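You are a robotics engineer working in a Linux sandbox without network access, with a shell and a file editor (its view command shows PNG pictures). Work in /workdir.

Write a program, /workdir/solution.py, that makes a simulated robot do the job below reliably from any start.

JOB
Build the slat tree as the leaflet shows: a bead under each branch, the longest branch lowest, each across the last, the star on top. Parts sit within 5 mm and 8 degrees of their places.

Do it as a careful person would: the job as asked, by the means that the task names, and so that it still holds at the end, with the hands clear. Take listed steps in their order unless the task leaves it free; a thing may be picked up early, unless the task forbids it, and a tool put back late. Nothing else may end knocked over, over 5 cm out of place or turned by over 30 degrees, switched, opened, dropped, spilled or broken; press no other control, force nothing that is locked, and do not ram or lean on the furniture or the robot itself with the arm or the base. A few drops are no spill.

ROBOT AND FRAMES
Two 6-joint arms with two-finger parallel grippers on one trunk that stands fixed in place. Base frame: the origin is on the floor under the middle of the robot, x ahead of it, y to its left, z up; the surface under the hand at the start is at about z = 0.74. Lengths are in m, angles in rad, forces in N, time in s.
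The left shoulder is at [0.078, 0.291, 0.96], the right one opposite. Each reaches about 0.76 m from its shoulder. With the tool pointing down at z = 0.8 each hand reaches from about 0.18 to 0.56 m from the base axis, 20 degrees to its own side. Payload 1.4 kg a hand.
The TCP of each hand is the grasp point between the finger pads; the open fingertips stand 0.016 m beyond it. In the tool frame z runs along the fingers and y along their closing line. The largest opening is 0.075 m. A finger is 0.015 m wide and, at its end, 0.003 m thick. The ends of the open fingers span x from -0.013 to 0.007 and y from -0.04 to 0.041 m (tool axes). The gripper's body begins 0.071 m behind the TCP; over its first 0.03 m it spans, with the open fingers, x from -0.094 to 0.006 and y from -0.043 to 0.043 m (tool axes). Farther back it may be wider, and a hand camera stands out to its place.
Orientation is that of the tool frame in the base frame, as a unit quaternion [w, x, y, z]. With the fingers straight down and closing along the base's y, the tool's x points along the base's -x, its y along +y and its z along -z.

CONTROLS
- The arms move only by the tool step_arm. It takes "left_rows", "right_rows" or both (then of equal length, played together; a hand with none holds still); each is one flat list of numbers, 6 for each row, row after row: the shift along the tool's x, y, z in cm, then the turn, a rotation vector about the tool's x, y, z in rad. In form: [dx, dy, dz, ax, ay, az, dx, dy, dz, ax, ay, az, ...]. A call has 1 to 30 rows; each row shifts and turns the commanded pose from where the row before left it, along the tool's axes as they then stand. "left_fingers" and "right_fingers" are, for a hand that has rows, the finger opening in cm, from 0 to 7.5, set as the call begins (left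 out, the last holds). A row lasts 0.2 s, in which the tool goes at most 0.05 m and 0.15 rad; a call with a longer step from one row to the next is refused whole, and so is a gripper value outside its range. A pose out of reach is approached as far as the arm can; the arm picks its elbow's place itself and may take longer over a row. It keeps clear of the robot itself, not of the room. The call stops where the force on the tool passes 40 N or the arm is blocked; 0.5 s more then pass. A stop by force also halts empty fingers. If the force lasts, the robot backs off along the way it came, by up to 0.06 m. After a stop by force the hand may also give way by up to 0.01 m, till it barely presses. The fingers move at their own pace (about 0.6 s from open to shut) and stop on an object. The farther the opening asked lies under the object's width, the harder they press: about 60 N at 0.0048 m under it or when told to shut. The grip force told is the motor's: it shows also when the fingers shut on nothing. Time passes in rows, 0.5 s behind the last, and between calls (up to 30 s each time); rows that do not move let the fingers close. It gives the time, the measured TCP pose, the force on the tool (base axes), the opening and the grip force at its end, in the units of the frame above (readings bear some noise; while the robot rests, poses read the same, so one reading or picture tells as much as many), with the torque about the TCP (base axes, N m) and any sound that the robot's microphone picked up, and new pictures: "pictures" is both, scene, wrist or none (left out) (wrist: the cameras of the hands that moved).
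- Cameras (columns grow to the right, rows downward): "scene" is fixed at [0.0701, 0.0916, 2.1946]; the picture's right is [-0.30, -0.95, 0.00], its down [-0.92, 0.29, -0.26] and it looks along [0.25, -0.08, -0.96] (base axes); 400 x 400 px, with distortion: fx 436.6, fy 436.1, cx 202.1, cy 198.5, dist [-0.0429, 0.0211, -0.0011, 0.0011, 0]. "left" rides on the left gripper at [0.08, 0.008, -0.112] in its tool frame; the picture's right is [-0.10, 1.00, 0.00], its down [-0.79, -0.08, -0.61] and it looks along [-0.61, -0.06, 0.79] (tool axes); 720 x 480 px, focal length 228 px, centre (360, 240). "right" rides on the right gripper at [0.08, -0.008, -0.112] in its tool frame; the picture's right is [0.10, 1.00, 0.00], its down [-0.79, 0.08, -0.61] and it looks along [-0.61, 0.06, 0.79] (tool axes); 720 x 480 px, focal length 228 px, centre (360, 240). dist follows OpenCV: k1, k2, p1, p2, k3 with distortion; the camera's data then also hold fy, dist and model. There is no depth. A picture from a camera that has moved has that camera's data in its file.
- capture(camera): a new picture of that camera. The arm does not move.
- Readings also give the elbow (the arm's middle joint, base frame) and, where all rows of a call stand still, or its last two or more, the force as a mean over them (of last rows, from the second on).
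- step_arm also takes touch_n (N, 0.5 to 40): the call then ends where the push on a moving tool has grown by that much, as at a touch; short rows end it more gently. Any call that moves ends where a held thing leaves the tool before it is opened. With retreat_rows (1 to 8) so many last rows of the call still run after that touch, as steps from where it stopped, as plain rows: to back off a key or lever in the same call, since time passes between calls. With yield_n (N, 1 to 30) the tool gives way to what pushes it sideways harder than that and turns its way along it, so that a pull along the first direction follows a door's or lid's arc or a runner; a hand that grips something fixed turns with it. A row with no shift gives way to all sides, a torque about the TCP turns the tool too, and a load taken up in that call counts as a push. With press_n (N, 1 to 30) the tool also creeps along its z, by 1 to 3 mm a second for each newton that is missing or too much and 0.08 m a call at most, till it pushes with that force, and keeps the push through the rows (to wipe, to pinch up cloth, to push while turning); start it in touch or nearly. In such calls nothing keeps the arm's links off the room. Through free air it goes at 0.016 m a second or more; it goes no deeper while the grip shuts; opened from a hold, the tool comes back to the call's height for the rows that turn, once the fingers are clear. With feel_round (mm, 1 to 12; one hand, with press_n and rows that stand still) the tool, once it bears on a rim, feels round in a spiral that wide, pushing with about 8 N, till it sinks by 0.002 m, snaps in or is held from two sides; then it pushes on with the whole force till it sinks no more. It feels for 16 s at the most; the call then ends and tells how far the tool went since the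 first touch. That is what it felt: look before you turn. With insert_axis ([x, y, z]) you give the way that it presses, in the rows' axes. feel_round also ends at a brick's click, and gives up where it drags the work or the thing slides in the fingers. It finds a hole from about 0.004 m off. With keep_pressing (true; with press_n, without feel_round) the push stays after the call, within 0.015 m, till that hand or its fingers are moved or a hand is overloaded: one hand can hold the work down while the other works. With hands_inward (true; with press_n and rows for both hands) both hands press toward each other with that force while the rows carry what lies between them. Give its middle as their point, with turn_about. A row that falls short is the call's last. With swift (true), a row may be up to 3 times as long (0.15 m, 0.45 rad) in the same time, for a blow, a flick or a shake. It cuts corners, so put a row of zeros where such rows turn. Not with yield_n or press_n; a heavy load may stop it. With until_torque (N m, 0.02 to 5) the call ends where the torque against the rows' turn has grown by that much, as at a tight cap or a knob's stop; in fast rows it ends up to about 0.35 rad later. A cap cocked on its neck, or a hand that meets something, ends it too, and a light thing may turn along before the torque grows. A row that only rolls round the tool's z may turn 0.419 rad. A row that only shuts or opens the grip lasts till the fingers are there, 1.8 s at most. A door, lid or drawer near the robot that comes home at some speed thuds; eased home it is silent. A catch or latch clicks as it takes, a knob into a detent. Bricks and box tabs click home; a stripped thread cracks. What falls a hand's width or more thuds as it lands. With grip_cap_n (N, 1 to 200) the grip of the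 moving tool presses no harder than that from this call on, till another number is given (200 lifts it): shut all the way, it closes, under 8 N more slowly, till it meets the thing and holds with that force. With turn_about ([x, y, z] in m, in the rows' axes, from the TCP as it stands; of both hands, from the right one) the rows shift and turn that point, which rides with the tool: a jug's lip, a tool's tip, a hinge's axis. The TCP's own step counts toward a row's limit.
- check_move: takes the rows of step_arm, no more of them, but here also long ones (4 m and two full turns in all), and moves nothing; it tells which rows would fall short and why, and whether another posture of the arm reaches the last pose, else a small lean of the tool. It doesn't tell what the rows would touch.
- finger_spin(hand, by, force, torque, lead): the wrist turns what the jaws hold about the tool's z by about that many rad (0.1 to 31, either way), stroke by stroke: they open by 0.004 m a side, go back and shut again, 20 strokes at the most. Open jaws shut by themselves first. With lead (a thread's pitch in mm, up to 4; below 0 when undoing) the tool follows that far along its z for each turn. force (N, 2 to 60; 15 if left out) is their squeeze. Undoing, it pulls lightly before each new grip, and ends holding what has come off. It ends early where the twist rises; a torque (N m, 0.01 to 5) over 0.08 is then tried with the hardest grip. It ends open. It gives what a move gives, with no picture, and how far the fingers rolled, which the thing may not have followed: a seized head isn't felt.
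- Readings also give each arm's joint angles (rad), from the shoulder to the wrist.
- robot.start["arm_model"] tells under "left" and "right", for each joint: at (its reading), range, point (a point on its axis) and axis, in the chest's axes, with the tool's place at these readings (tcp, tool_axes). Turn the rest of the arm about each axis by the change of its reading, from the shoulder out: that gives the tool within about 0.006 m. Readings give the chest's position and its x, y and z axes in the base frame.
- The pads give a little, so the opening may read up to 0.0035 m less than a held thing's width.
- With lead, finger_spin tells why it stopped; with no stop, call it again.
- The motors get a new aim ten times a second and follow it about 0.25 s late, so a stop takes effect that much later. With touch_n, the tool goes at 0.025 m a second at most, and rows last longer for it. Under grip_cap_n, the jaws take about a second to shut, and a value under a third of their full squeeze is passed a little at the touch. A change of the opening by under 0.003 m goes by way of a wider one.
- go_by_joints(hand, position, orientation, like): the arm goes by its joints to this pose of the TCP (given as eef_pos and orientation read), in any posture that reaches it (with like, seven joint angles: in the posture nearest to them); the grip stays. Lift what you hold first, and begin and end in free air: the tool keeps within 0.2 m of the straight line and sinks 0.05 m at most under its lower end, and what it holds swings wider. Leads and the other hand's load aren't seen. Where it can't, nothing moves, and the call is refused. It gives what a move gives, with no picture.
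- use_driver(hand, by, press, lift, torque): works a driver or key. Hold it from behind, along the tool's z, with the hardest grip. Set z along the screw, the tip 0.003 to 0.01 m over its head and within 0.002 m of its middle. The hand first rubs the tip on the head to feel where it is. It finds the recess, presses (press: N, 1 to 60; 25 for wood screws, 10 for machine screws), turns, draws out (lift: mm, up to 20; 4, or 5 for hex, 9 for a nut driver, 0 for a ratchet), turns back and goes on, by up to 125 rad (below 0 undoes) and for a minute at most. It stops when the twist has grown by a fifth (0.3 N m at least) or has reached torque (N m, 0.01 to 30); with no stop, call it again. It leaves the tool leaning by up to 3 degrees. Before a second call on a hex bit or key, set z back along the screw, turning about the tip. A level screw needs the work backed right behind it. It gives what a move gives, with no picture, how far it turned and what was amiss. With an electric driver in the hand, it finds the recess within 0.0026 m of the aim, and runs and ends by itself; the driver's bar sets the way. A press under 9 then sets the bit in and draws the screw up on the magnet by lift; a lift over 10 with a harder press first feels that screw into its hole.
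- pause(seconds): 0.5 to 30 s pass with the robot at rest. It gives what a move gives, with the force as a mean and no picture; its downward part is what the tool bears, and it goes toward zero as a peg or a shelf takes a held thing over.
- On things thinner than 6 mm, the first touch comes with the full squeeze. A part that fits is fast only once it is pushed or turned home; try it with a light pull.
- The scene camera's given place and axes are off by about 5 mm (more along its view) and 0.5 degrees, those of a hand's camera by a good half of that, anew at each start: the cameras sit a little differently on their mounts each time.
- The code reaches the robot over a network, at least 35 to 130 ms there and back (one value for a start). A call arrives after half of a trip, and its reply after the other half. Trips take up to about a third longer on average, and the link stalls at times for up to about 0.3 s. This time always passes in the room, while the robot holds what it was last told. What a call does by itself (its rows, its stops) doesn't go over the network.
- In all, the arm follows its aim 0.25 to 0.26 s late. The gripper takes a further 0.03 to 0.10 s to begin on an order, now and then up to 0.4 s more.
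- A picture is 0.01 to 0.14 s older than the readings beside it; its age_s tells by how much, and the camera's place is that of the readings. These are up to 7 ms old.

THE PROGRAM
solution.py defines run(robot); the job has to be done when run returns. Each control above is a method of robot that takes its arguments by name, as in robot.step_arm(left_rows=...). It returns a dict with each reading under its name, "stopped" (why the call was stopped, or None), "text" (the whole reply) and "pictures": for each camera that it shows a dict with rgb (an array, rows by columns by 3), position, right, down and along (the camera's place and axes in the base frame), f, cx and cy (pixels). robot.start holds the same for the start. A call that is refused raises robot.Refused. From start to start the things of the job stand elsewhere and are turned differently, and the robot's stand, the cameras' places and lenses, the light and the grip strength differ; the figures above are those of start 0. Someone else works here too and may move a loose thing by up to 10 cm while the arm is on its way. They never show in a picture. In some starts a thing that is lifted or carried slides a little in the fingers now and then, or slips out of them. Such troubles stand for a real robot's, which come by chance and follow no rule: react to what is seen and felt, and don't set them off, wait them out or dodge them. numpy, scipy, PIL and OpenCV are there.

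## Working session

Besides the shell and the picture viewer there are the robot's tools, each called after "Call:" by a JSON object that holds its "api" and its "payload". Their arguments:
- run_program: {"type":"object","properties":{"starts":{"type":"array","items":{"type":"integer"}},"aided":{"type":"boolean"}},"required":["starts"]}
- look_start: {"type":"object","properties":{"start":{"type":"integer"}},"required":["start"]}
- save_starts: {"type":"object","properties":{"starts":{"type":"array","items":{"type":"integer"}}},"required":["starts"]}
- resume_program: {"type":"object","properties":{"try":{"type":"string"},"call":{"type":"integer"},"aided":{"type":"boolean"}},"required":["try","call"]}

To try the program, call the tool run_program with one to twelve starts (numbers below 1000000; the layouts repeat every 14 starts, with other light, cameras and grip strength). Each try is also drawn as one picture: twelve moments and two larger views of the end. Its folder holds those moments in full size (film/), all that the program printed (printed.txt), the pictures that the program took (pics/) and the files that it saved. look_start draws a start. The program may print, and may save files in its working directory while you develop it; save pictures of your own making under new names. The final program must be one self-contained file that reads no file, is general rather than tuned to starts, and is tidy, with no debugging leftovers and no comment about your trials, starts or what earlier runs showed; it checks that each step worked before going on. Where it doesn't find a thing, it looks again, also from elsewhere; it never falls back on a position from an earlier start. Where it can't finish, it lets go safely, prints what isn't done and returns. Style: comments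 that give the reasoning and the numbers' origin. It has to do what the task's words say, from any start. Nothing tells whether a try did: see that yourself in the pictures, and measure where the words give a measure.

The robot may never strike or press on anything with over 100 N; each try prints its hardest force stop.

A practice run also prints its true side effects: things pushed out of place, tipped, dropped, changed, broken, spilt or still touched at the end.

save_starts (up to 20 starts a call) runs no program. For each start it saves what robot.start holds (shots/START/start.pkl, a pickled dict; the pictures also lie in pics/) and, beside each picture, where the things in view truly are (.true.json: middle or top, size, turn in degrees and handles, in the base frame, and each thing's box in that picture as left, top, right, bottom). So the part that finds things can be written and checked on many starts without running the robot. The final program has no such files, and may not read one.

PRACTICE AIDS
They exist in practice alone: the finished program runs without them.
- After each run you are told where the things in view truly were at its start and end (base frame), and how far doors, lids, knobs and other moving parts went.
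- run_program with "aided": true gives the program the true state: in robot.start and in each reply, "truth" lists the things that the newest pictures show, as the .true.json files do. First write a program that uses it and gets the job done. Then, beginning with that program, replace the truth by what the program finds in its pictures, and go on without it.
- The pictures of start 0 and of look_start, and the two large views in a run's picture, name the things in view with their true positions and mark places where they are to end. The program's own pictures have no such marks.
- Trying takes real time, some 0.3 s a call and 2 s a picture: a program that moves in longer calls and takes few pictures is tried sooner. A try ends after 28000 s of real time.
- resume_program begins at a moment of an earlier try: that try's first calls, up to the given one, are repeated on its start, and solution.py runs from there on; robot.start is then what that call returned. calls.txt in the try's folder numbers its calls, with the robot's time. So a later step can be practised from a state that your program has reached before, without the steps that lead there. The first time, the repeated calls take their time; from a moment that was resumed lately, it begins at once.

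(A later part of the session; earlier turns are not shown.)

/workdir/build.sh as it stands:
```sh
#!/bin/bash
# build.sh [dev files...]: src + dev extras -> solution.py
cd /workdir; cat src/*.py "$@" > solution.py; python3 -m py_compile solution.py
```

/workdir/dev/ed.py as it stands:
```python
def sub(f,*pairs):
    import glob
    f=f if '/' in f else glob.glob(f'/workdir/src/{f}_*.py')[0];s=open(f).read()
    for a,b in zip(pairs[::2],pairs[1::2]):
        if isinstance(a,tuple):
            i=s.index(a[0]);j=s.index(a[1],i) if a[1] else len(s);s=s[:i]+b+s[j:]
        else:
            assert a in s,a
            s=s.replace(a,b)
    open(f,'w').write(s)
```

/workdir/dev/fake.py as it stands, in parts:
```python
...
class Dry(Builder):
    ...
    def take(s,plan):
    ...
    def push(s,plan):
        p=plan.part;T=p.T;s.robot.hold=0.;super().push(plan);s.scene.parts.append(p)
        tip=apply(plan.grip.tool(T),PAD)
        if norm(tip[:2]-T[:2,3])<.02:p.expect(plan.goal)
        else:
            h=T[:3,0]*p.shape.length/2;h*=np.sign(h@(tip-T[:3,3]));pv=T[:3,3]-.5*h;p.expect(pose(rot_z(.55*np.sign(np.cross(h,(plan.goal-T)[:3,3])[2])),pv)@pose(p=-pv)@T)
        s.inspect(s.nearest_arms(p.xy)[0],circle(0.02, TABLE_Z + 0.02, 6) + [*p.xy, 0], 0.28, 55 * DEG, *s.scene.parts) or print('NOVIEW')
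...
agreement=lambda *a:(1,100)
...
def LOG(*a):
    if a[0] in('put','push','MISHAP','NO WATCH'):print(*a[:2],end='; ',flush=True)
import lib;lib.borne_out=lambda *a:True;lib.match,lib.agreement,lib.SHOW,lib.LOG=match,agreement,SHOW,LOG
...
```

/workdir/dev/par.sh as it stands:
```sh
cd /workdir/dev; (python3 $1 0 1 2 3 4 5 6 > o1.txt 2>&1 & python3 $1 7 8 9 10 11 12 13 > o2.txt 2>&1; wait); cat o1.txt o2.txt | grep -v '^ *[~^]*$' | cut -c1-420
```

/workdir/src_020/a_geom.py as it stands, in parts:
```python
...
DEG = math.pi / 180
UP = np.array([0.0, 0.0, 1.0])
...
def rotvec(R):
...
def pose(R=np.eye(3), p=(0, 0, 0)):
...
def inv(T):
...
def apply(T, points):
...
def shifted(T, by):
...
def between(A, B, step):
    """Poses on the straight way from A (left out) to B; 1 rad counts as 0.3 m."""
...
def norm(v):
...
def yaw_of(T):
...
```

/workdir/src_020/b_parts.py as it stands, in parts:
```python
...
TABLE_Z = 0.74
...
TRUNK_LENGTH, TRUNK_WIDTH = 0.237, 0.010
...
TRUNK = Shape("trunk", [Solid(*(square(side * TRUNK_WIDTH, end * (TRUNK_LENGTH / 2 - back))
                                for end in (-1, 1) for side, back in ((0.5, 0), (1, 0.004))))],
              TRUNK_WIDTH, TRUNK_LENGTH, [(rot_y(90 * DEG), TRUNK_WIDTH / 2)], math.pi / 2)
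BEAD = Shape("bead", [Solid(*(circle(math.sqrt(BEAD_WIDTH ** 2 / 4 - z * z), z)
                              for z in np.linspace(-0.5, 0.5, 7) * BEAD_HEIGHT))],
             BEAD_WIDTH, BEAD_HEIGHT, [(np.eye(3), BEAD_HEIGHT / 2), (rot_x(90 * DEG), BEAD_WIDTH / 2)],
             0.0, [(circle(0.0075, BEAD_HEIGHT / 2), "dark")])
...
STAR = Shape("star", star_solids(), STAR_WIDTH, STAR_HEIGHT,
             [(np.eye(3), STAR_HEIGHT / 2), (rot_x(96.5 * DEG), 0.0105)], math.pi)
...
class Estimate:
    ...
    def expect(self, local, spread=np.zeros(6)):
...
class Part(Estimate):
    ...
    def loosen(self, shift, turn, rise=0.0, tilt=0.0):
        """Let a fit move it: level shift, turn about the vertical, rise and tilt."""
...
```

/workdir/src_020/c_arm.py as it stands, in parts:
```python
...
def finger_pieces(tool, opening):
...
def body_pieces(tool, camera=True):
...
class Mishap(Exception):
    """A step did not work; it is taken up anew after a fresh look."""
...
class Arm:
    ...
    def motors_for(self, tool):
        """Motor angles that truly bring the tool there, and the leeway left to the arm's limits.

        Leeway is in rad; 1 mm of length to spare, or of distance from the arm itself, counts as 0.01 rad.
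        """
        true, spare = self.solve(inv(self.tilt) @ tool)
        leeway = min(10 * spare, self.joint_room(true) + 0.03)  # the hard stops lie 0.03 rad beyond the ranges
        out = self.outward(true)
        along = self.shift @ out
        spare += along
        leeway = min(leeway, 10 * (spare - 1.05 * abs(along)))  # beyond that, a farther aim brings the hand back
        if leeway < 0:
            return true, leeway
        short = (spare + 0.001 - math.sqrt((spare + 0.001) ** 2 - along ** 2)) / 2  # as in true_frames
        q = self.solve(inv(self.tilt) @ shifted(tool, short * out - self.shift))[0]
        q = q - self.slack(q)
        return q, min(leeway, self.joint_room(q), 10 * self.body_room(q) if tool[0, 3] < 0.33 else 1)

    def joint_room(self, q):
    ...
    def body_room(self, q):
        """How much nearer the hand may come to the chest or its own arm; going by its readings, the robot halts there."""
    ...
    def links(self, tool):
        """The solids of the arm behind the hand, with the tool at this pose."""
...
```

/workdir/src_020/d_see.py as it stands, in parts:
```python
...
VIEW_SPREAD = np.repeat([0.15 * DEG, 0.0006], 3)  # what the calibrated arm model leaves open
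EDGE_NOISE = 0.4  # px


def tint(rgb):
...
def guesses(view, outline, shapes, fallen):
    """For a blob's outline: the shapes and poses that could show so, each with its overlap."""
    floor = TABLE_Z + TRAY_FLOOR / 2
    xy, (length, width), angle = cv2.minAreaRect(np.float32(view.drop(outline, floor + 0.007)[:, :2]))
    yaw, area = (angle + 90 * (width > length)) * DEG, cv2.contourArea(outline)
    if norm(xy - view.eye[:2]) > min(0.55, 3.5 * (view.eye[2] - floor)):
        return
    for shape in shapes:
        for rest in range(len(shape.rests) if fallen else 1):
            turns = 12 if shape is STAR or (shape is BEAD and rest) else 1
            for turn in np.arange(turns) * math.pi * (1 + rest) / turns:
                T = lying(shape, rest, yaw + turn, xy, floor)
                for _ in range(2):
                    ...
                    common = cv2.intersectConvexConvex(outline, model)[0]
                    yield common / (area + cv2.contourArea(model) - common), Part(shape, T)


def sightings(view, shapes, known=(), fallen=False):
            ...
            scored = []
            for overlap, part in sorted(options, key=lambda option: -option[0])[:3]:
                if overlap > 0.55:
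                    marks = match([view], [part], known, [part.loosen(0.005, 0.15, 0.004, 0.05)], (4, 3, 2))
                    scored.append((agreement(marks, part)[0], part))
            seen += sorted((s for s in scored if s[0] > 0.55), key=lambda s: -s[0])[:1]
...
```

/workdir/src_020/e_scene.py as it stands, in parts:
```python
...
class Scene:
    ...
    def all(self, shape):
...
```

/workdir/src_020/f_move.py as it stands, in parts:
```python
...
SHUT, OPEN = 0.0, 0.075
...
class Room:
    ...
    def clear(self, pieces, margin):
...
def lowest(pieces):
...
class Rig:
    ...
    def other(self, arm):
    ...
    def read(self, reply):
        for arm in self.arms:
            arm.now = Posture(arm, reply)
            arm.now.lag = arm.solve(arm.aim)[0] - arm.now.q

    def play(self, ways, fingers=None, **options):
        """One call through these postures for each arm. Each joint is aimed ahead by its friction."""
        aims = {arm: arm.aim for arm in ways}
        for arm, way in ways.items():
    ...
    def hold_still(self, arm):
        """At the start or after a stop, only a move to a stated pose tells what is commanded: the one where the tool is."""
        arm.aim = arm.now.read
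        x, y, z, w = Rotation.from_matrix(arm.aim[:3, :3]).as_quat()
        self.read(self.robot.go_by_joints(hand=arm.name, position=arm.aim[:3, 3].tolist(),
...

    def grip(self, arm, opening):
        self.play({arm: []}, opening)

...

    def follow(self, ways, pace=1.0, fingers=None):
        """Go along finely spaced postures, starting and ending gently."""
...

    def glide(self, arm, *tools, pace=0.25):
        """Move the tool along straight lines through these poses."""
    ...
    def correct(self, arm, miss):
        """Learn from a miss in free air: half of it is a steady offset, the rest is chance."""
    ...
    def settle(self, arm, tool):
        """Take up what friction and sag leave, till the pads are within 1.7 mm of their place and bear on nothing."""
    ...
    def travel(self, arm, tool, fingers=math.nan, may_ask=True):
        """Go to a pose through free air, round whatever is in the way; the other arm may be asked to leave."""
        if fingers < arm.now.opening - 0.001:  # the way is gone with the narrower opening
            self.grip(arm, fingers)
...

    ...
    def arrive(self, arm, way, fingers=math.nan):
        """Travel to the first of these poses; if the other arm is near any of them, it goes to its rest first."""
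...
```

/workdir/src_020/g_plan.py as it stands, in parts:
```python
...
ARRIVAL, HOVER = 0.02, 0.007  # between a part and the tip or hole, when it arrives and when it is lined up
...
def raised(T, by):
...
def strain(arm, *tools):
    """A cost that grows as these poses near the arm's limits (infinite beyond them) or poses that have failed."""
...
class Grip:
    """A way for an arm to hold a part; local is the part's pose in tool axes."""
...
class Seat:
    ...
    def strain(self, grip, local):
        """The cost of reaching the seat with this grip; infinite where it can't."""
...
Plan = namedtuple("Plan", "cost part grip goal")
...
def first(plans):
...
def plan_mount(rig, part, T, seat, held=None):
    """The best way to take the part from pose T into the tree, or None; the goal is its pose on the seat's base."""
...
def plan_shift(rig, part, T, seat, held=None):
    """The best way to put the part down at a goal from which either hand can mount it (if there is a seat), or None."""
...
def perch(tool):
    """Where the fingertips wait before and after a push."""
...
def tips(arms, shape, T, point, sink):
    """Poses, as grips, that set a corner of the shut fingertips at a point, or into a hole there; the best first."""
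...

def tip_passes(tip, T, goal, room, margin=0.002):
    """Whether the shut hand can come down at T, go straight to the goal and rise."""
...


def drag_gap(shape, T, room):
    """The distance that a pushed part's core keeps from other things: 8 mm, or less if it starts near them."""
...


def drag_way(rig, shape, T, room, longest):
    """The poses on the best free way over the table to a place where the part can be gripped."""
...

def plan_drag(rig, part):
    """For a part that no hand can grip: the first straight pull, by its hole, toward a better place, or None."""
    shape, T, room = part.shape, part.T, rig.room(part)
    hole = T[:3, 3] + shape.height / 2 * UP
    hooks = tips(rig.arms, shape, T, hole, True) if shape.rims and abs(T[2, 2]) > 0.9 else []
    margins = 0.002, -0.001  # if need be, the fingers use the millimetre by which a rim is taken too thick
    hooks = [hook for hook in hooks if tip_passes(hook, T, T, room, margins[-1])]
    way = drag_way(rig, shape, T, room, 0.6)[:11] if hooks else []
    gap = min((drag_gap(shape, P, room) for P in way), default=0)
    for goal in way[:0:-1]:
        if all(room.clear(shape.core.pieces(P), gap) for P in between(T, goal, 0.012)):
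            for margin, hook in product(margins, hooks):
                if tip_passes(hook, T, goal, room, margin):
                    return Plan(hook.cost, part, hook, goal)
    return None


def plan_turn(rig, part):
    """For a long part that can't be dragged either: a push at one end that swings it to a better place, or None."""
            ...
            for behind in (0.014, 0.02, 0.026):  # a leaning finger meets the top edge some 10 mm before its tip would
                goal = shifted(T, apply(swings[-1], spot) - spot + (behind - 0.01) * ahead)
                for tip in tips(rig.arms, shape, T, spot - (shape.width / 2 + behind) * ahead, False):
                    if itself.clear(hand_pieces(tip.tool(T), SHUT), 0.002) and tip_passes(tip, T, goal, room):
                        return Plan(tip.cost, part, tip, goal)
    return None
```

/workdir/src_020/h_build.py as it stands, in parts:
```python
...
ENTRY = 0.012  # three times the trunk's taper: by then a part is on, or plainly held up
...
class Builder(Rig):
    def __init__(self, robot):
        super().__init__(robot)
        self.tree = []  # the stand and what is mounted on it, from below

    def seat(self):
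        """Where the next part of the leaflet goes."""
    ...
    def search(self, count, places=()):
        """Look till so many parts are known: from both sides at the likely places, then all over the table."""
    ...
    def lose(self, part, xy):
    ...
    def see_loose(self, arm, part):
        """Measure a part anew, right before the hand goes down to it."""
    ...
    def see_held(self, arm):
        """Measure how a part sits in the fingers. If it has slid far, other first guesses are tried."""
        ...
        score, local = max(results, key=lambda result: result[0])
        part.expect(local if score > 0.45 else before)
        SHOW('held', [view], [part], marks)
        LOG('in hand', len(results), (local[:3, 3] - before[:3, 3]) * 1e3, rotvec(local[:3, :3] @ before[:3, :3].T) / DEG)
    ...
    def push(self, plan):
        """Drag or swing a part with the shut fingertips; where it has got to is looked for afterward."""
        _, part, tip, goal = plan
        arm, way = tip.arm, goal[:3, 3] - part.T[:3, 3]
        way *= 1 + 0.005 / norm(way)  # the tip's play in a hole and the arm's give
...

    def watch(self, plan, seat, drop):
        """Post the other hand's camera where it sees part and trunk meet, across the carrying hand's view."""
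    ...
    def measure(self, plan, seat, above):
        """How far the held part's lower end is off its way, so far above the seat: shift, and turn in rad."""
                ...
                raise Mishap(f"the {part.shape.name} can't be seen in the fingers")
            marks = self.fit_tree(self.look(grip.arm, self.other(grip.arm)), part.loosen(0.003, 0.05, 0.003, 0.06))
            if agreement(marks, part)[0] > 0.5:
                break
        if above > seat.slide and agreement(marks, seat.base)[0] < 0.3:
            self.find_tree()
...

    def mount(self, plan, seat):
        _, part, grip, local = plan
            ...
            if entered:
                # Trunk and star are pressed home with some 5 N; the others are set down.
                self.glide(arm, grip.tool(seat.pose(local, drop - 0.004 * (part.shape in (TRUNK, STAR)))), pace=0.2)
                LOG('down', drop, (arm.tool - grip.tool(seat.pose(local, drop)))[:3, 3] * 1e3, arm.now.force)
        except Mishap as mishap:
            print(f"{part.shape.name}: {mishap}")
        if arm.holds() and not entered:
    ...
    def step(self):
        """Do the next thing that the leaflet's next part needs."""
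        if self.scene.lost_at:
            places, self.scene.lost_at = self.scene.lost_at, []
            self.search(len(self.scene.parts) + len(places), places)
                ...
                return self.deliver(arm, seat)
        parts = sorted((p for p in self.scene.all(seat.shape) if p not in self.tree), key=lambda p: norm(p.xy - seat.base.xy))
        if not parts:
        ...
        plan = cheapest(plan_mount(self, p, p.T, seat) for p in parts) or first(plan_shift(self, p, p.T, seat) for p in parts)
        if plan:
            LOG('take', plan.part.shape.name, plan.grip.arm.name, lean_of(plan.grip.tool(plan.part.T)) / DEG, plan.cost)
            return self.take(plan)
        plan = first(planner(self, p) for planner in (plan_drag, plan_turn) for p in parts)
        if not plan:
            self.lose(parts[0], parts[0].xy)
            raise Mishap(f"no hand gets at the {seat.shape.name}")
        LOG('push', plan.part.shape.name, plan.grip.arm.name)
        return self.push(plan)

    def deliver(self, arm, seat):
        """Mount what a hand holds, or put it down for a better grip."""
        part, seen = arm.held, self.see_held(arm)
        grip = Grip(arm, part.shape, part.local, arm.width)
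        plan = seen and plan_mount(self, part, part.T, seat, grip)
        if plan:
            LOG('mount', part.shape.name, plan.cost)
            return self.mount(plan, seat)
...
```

```bash
cd /workdir; sed -n 13,40p runs/020_start16/log.txt | grep -v "0. 1. 0." | cut -c1-200; cd dev; cat > e5.py <<'E'
from ed import sub
sub('c',"        return q, min(leeway, self.joint_room(q), 10 * self.body_room(q) if tool[0, 3] < 0.33 else 1)",
"        return q, min(leeway, self.joint_room(q), max(0, 10 * self.body_room(q)) if tool[0, 3] < 0.33 else 1)")
sub('d',"yield common / (area + cv2.contourArea(model) - common), Part(shape, T)","yield common / (area + cv2.contourArea(model) - common), rest, Part(shape, T)",
'''            for overlap, part in sorted(options, key=lambda option: -option[0])[:3]:''','''            for overlap, rest, part in sorted(options, key=lambda option: UNUSUAL * option[1] - option[0])[:4]:''',
"scored.append((agreement(marks, part)[0], part))","scored.append((agreement(marks, part)[0] - UNUSUAL * rest, part))",
"EDGE_NOISE = 0.4  # px\n","EDGE_NOISE = 0.4  # px\nUNUSUAL = 0.1  # by how much better a fallen part has to fit its picture than one that lies as usual\n")
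sub('g',('def tip_passes','def drag_gap'),'''def passable(tip, way, room, margin=0.002):
    """A part's poses on a way, as far as the shut hand can follow them, and come and leave there."""
    def free(T):
        return all(strain(tip.arm, tool) < math.inf and lowest(body_pieces(tool)) > TABLE_Z + 0.014
                   and room.clear(finger_pieces(tool, SHUT), margin)
                   and room.clear(body_pieces(tool) + tip.arm.links(tool), 0.006)
                   for tool in (tip.tool(T), perch(tip.tool(T))))

    return list(takewhile(free, way))


''',('def plan_drag','def plan_turn'),'''def plan_drag(rig, part):
    """For a part that no hand can grip: a pull by its hole toward a better place (the goal is its way), or None."""
    shape, T, room = part.shape, part.T, rig.room(part)
    hooks = tips(rig.arms, shape, T, T[:3, 3] + shape.height / 2 * UP, True) if shape.rims and abs(T[2, 2]) > 0.9 else []
    margins = 0.002, -0.001  # if need be, the fingers use the millimetre by which a rim is taken too thick
    hooks = [hook for hook in hooks if passable(hook, [T], room, margins[-1])]
    way = drag_way(rig, shape, T, room, 0.6)[:22] if hooks else []  # over 0.25 m, it turns by a few degrees only
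    best = Plan(0, part, None, [T])
    for margin, hook in product(margins, hooks):
        if passable(hook, way[len(best.goal):][:1], room, margin):
            best = max(best, Plan(hook.cost, part, hook, passable(hook, way, room, margin)), key=lambda plan: len(plan.goal))
    return best if best.grip else None


''','''                goal = shifted(T, apply(swings[-1], spot) - spot + (behind - 0.01) * ahead)
''','''                way = [T] + between(T, shifted(T, apply(swings[-1], spot) - spot + (behind - 0.01) * ahead), 0.012)
''','''and tip_passes(tip, T, goal, room):
                        return Plan(tip.cost, part, tip, goal)''','''and len(passable(tip, way, room)) == len(way):
                        return Plan(tip.cost, part, tip, way)''')
sub('f',"        arm.aim = arm.now.read\n","        arm.aim, arm.trim = arm.now.read, np.zeros(3)\n",
('    def grip(self','    def follow'),'''    def relax(self, arm):
        """Where the tool rests farther off its aim than friction explains, as after a load, aim where it is."""
        off = inv(arm.aim) @ arm.now.read
        if norm(off[:3, 3]) > 0.009 or norm(rotvec(off[:3, :3])) > 0.03:
            self.hold_still(arm)

    def grip(self, arm, opening, force=200):
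        self.play({arm: []}, opening, grip_cap_n=force)

    def release(self, arm, opening):
        """Open the fingers, anew if a stop halts them."""
        arm.held = None
        for _ in range(3):
            with suppress(Mishap):
                self.grip(arm, opening)
                break
        self.relax(arm)

''','''        if fingers < arm.now.opening - 0.001:  # the way''','''        self.relax(arm)
        if fingers < arm.now.opening - 0.001:  # the way''')
sub('h',('        _, part, tip, goal = plan\n','    def watch'),'''        _, part, tip, way = plan
        arm, last = tip.arm, (way[-1] - way[-2])[:3, 3]
        self.arrive(arm, [perch(tip.tool(T)) for T in way], SHUT)
        self.see_loose(arm, part)
        # Aimed 2.5 mm too low, the tip presses with some 4 N. Its play in a hole and the arm's give take 6 mm of the way.
        way = [part.T, *way[1:], shifted(way[-1], 0.006 * last / norm(last))]
        hover, tools = raised(tip.tool(part.T), HOVER), [raised(tip.tool(T), part.T[2, 3] - T[2, 3] - 0.0025) for T in way]
        self.lose(part, way[-1][:2, 3])
        try:
            self.glide(arm, hover)
            self.settle(arm, hover)
            self.glide(arm, tools[0], pace=0.1)
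            LOG('tip down', (arm.tool - tools[0])[:3, 3] * 1e3, arm.now.force)
            self.glide(arm, *tools[1:], pace=0.12)
            LOG('pulled', (arm.tool - tools[-1])[:3, 3] * 1e3, arm.now.force, 'goal', way[-2][:3, 3] * 1e3, yaw_of(way[-2]) / DEG)
        finally:
            self.glide(arm, raised(arm.tool, HOVER), perch(arm.tool))

''',"        part.expect(local if score > 0.45 else before)\n","""        tilt = 0.02 if part.shape is BEAD else 0.05  # a bead's outline tells little about its tilt
        part.expect(local if score > 0.45 else before).loosen(0.003, tilt, 0.003, tilt)
""","self.other(grip.arm)), part.loosen(0.003, 0.05, 0.003, 0.06))","self.other(grip.arm)), part)",
"        if above > seat.slide and agreement(marks, seat.base)[0] < 0.3:","        if above > seat.slide and max(agreement(marks, p)[0] for p in (seat.base, self.tree[-1])) < 0.3:",
"    def mount(self","""    def right_trunk(self, plan, seat):
        \"\"\"Its play lets the trunk's top lean by up to 7 mm. Set upright by the star, it stays so by the stack's friction.\"\"\"
        arm = plan.grip.arm
        for again in range(5):
            lean = TRUNK_LENGTH * seat.base.T[:3, 2] * [1, 1, 0]
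            LOG('lean', lean * 1e3)
            if norm(lean) < 0.0015:
                break
            self.correct(arm, lean * bool(again))
            self.glide(arm, shifted(plan.grip.tool(seat.pose(plan.goal, seat.slide - ENTRY)), -lean))
            self.measure(plan, seat, seat.slide - ENTRY)

    def lower(self, plan, seat, drop):
        \"\"\"Bring a part that has entered to where it is let go, 35 mm at a time, unless it binds.\"\"\"
        _, part, grip, local = plan
        if part.shape is BEAD:  # held lightly, it follows the trunk instead of binding on it
            self.grip(grip.arm, SHUT, 4)
        if part.shape is STAR:
            self.right_trunk(plan, seat)
        start, end = seat.slide - ENTRY, drop - 0.004 * (part.shape in (TRUNK, STAR))  # these are pressed home with some 5 N
        for above in np.linspace(start, end, 2 + int(abs(start - end) / 0.035))[1:]:
            tool = grip.tool(seat.pose(local, above))
            self.glide(grip.arm, tool, pace=0.2)
            LOG('down', above, (grip.arm.tool - tool)[:3, 3] * 1e3, grip.arm.now.force, grip.arm.now.opening)
            if grip.arm.tool[2, 3] > tool[2, 3] + 0.008:
                break

    def mount(self""",
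('                # Trunk and star are pressed home with some 5 N; the','        except Mishap as mishap:\n            print(f"{part'),"                self.lower(plan, seat, drop)\n",
('        if not plan:\n            self.lose(parts[0]','    def deliver'),'''        if plan:
            LOG('push', plan.part.shape.name, plan.grip.arm.name)
            return self.push(plan)
        plan = first(plan_shift(self, p, p.T, None) for p in self.neighbours(parts[0]))
        self.lose(parts[0], parts[0].xy)
        if not plan:
            raise Mishap(f"no hand gets at the {seat.shape.name}")
        LOG('clear', plan.part.shape.name)
        self.cleared.append(plan.part)
        return self.take(plan)

    def neighbours(self, part):
        """The loose parts that may hem this one in and have not been put aside yet, nearest first."""
        near = [p for p in self.scene.parts if p not in [part, *self.tree, *self.cleared] and norm(p.xy - part.xy) < 0.25]
        return sorted(near, key=lambda p: norm(p.xy - part.xy))

''',"        self.tree = []  # the stand and what is mounted on it, from below\n","        self.tree = []  # the stand and what is mounted on it, from below\n        self.cleared = []  # parts that were taken out of another's way\n",
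('        """Mount what a hand holds, or','        if not plan:\n            raise Mishap(f"there is no'),'''        """Mount what a hand holds, or put it down: for a better grip, or because its turn has not come."""
        part, seen = arm.held, self.see_held(arm)
        grip, due = Grip(arm, part.shape, part.local, arm.width), part.shape is seat.shape
        plan = due and seen and plan_mount(self, part, part.T, seat, grip)
        if plan:
            LOG('mount', part.shape.name, plan.cost)
            return self.mount(plan, seat)
        plan = (due and plan_shift(self, part, part.T, seat, grip)) or plan_shift(self, part, part.T, None, grip)
''',('        if self.scene.lost_at:\n','        parts = sorted((p for p in self.scene.all(seat'),'''        for arm in self.arms:
            if arm.held:
                return self.deliver(arm, self.seat())
        places, self.scene.lost_at = self.scene.lost_at, []
        self.search(len(self.scene.parts) + len(places), places)
        seat = self.seat()
''')
sub('/workdir/dev/fake.py',"p.expect(plan.goal)","p.expect(plan.goal[-1])","(plan.goal-T)","(plan.goal[-1]-T)","'put','push',","'put','push','clear',")
E
python3 e5.py; cd ..; ./build.sh dev/dbg.py dev/rec.py; cd dev;  time bash par.sh fake.py
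```

```text
[38 25s] search 
[40 26s] search 
[42 26s] search 
[44 26s] search 
[46 26s] search 
[48 26s] search 
[50 26s] search 
[53 27s] stand before 91.1988
[53 27s] stand stand 0.00/0 d[-2.   0.1  4. ] tilt 0.0/0 yaw 91.5/-90 z0.758
[53 27s] take trunk right -28.0 0.7259
[56 27s] before trunk 0.88/242 d[ 1.1 -0.2  0.4] tilt 90.0/90 yaw 0.3/-90 z0.749
[57 27s] settle [-2.09  0.74 -0.03] [-5.6  0.1  1.8]
[58 27s] settle [ 0.79  0.79 -0.53] [-5.8  0.   2.5]
[59 27s] width 0.009 0.01
[61 27s] held trunk 0.88/176 d[-0.2  0.6  0.2] tilt 89.6/91 yaw -13.2/-90 z0.788
[61 27s] in hand 1 [ 0.75 -0.93  0.33] [-0.05 -0.85  0.09]
[61 27s] mount trunk 0.4192
[65 28s] tree stand 0.77/311 d[-0.   1.2 -0.1] tilt 0.1/0 yaw 91.6/-90 z0.758 | trunk 0.85/230 d[ 0.8  1.3 -0.1] tilt 2.2/1 yaw 1.2/-89 z0.917
[65 28s] off 0.02 [-6.53 -2.97  2.56] [-0.49  2.05 -0.42] [-0.1 -0.4  2.8]
[67 28s] tree stand 0.71/351 d[-0.   1.3  0.2] tilt 0.1/0 yaw 91.6/-90 z0.758 | trunk 0.85/240 d[ 1.8  1.2 -1.2] tilt 0.3/1 yaw 1.6/-89 z0.901
[67 28s] off 0.007 [-0.53 -0.65 -1.89] [-0.32  0.07 -0.01] [ 0.4 -0.3  4.2]
[69 28s] tree stand 0.69/387 d[0.3 1.  0.4] tilt 0.1/0 yaw 91.6/-90 z0.758 | trunk 0.86/213 d[ 1.1  1.2 -0.6] tilt 0.6/1 yaw 1.2/-89 z0.885
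[69 28s] off -0.012 [ 0.95 -0.03  1.48] [-0.08 -0.63 -0.41] [-0.2  0.2  3.2]
[70 28s] down 0.0 [ 0.31 -0.02 -1.15] [-2.6 -1.5  8.2]
[73 28s] tree stand 0.64/416 d[0.3 1.2 0.4] tilt 0.1/0 yaw 91.6/-90 z0.758 | trunk 0.80/270 d[ 1.9  1.2 -0.4] tilt 0.6/1 yaw 1.6/-90 z0.867
[73 33s] take bead left -15.0 2.511
[80 34s] before bead 0.86/68 d[-1.  -2.6 -0.3] tilt 0.0/0 yaw 129.7/-87 z0.748
0: put bead; put 70 mm branch; TREE 17 calls 410 rows 2920 50s
1: put bead; push 158 mm branch; put 158 mm branch; put 114 mm branch; push 92 mm branch; put 92 mm branch; put 70 mm branch; put bead; put star; TREE 17 calls 512 rows 3567 56s
2: put bead; push 136 mm branch; push 136 mm branch; push 136 mm branch; put bead; put 70 mm branch; put bead; TREE 17 calls 488 rows 3799 61s
3: put bead; put 70 mm branch; push 48 mm branch; TREE 17 calls 424 rows 2902 43s
4: put bead; push 180 mm branch; put 158 mm branch; put 114 mm branch; TREE 17 calls 437 rows 2924 37s
5: put trunk; put bead; push 158 mm branch; push 114 mm branch; TREE 17 calls 420 rows 2819 30s
6: put bead; push 158 mm branch; put 136 mm branch; put 48 mm branch; TREE 17 calls 431 rows 2900 29s
7: put bead; push bead; push 48 mm branch; TREE 17 calls 410 rows 2742 36s
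8: put bead; push 180 mm branch; push 158 mm branch; push 92 mm branch; put 92 mm branch; put 70 mm branch; put 48 mm branch; TREE 17 calls 471 rows 3187 59s
9: put bead; put 114 mm branch; put bead; put star; TREE 17 calls 441 rows 3089 38s
10: put trunk; put bead; put 48 mm branch; TREE 17 calls 416 rows 2781 49s
11: put bead; put 180 mm branch; put 92 mm branch; NO WATCH; put 70 mm branch; push 48 mm branch; TREE 17 calls 460 rows 3328 47s
12: put bead; push 158 mm branch; put 158 mm branch; put 114 mm branch; put 70 mm branch; TREE 17 calls 449 rows 2990 26s
13: put bead; put 114 mm branch; put 70 mm branch; push 48 mm branch; TREE 17 calls 428 rows 2863 34s
real	5m6.437s
user	9m41.033s
sys	0m0.221s
```

```bash
cd /workdir; ls; wc -l src/*.py
```

```text
__pycache__
build.sh
cmp.py
col.py
dev
m_scene.png
mm.py
mont.py
pics
pnp0.py
runs
shots
solution.py
src
src_017
src_020
start0
sum.py
v1.png
v2.png
   141 src/a_geom.py
   125 src/b_parts.py
   237 src/c_arm.py
   349 src/d_see.py
   203 src/e_scene.py
   274 src/f_move.py
   321 src/g_plan.py
   379 src/h_build.py
  2029 total
```

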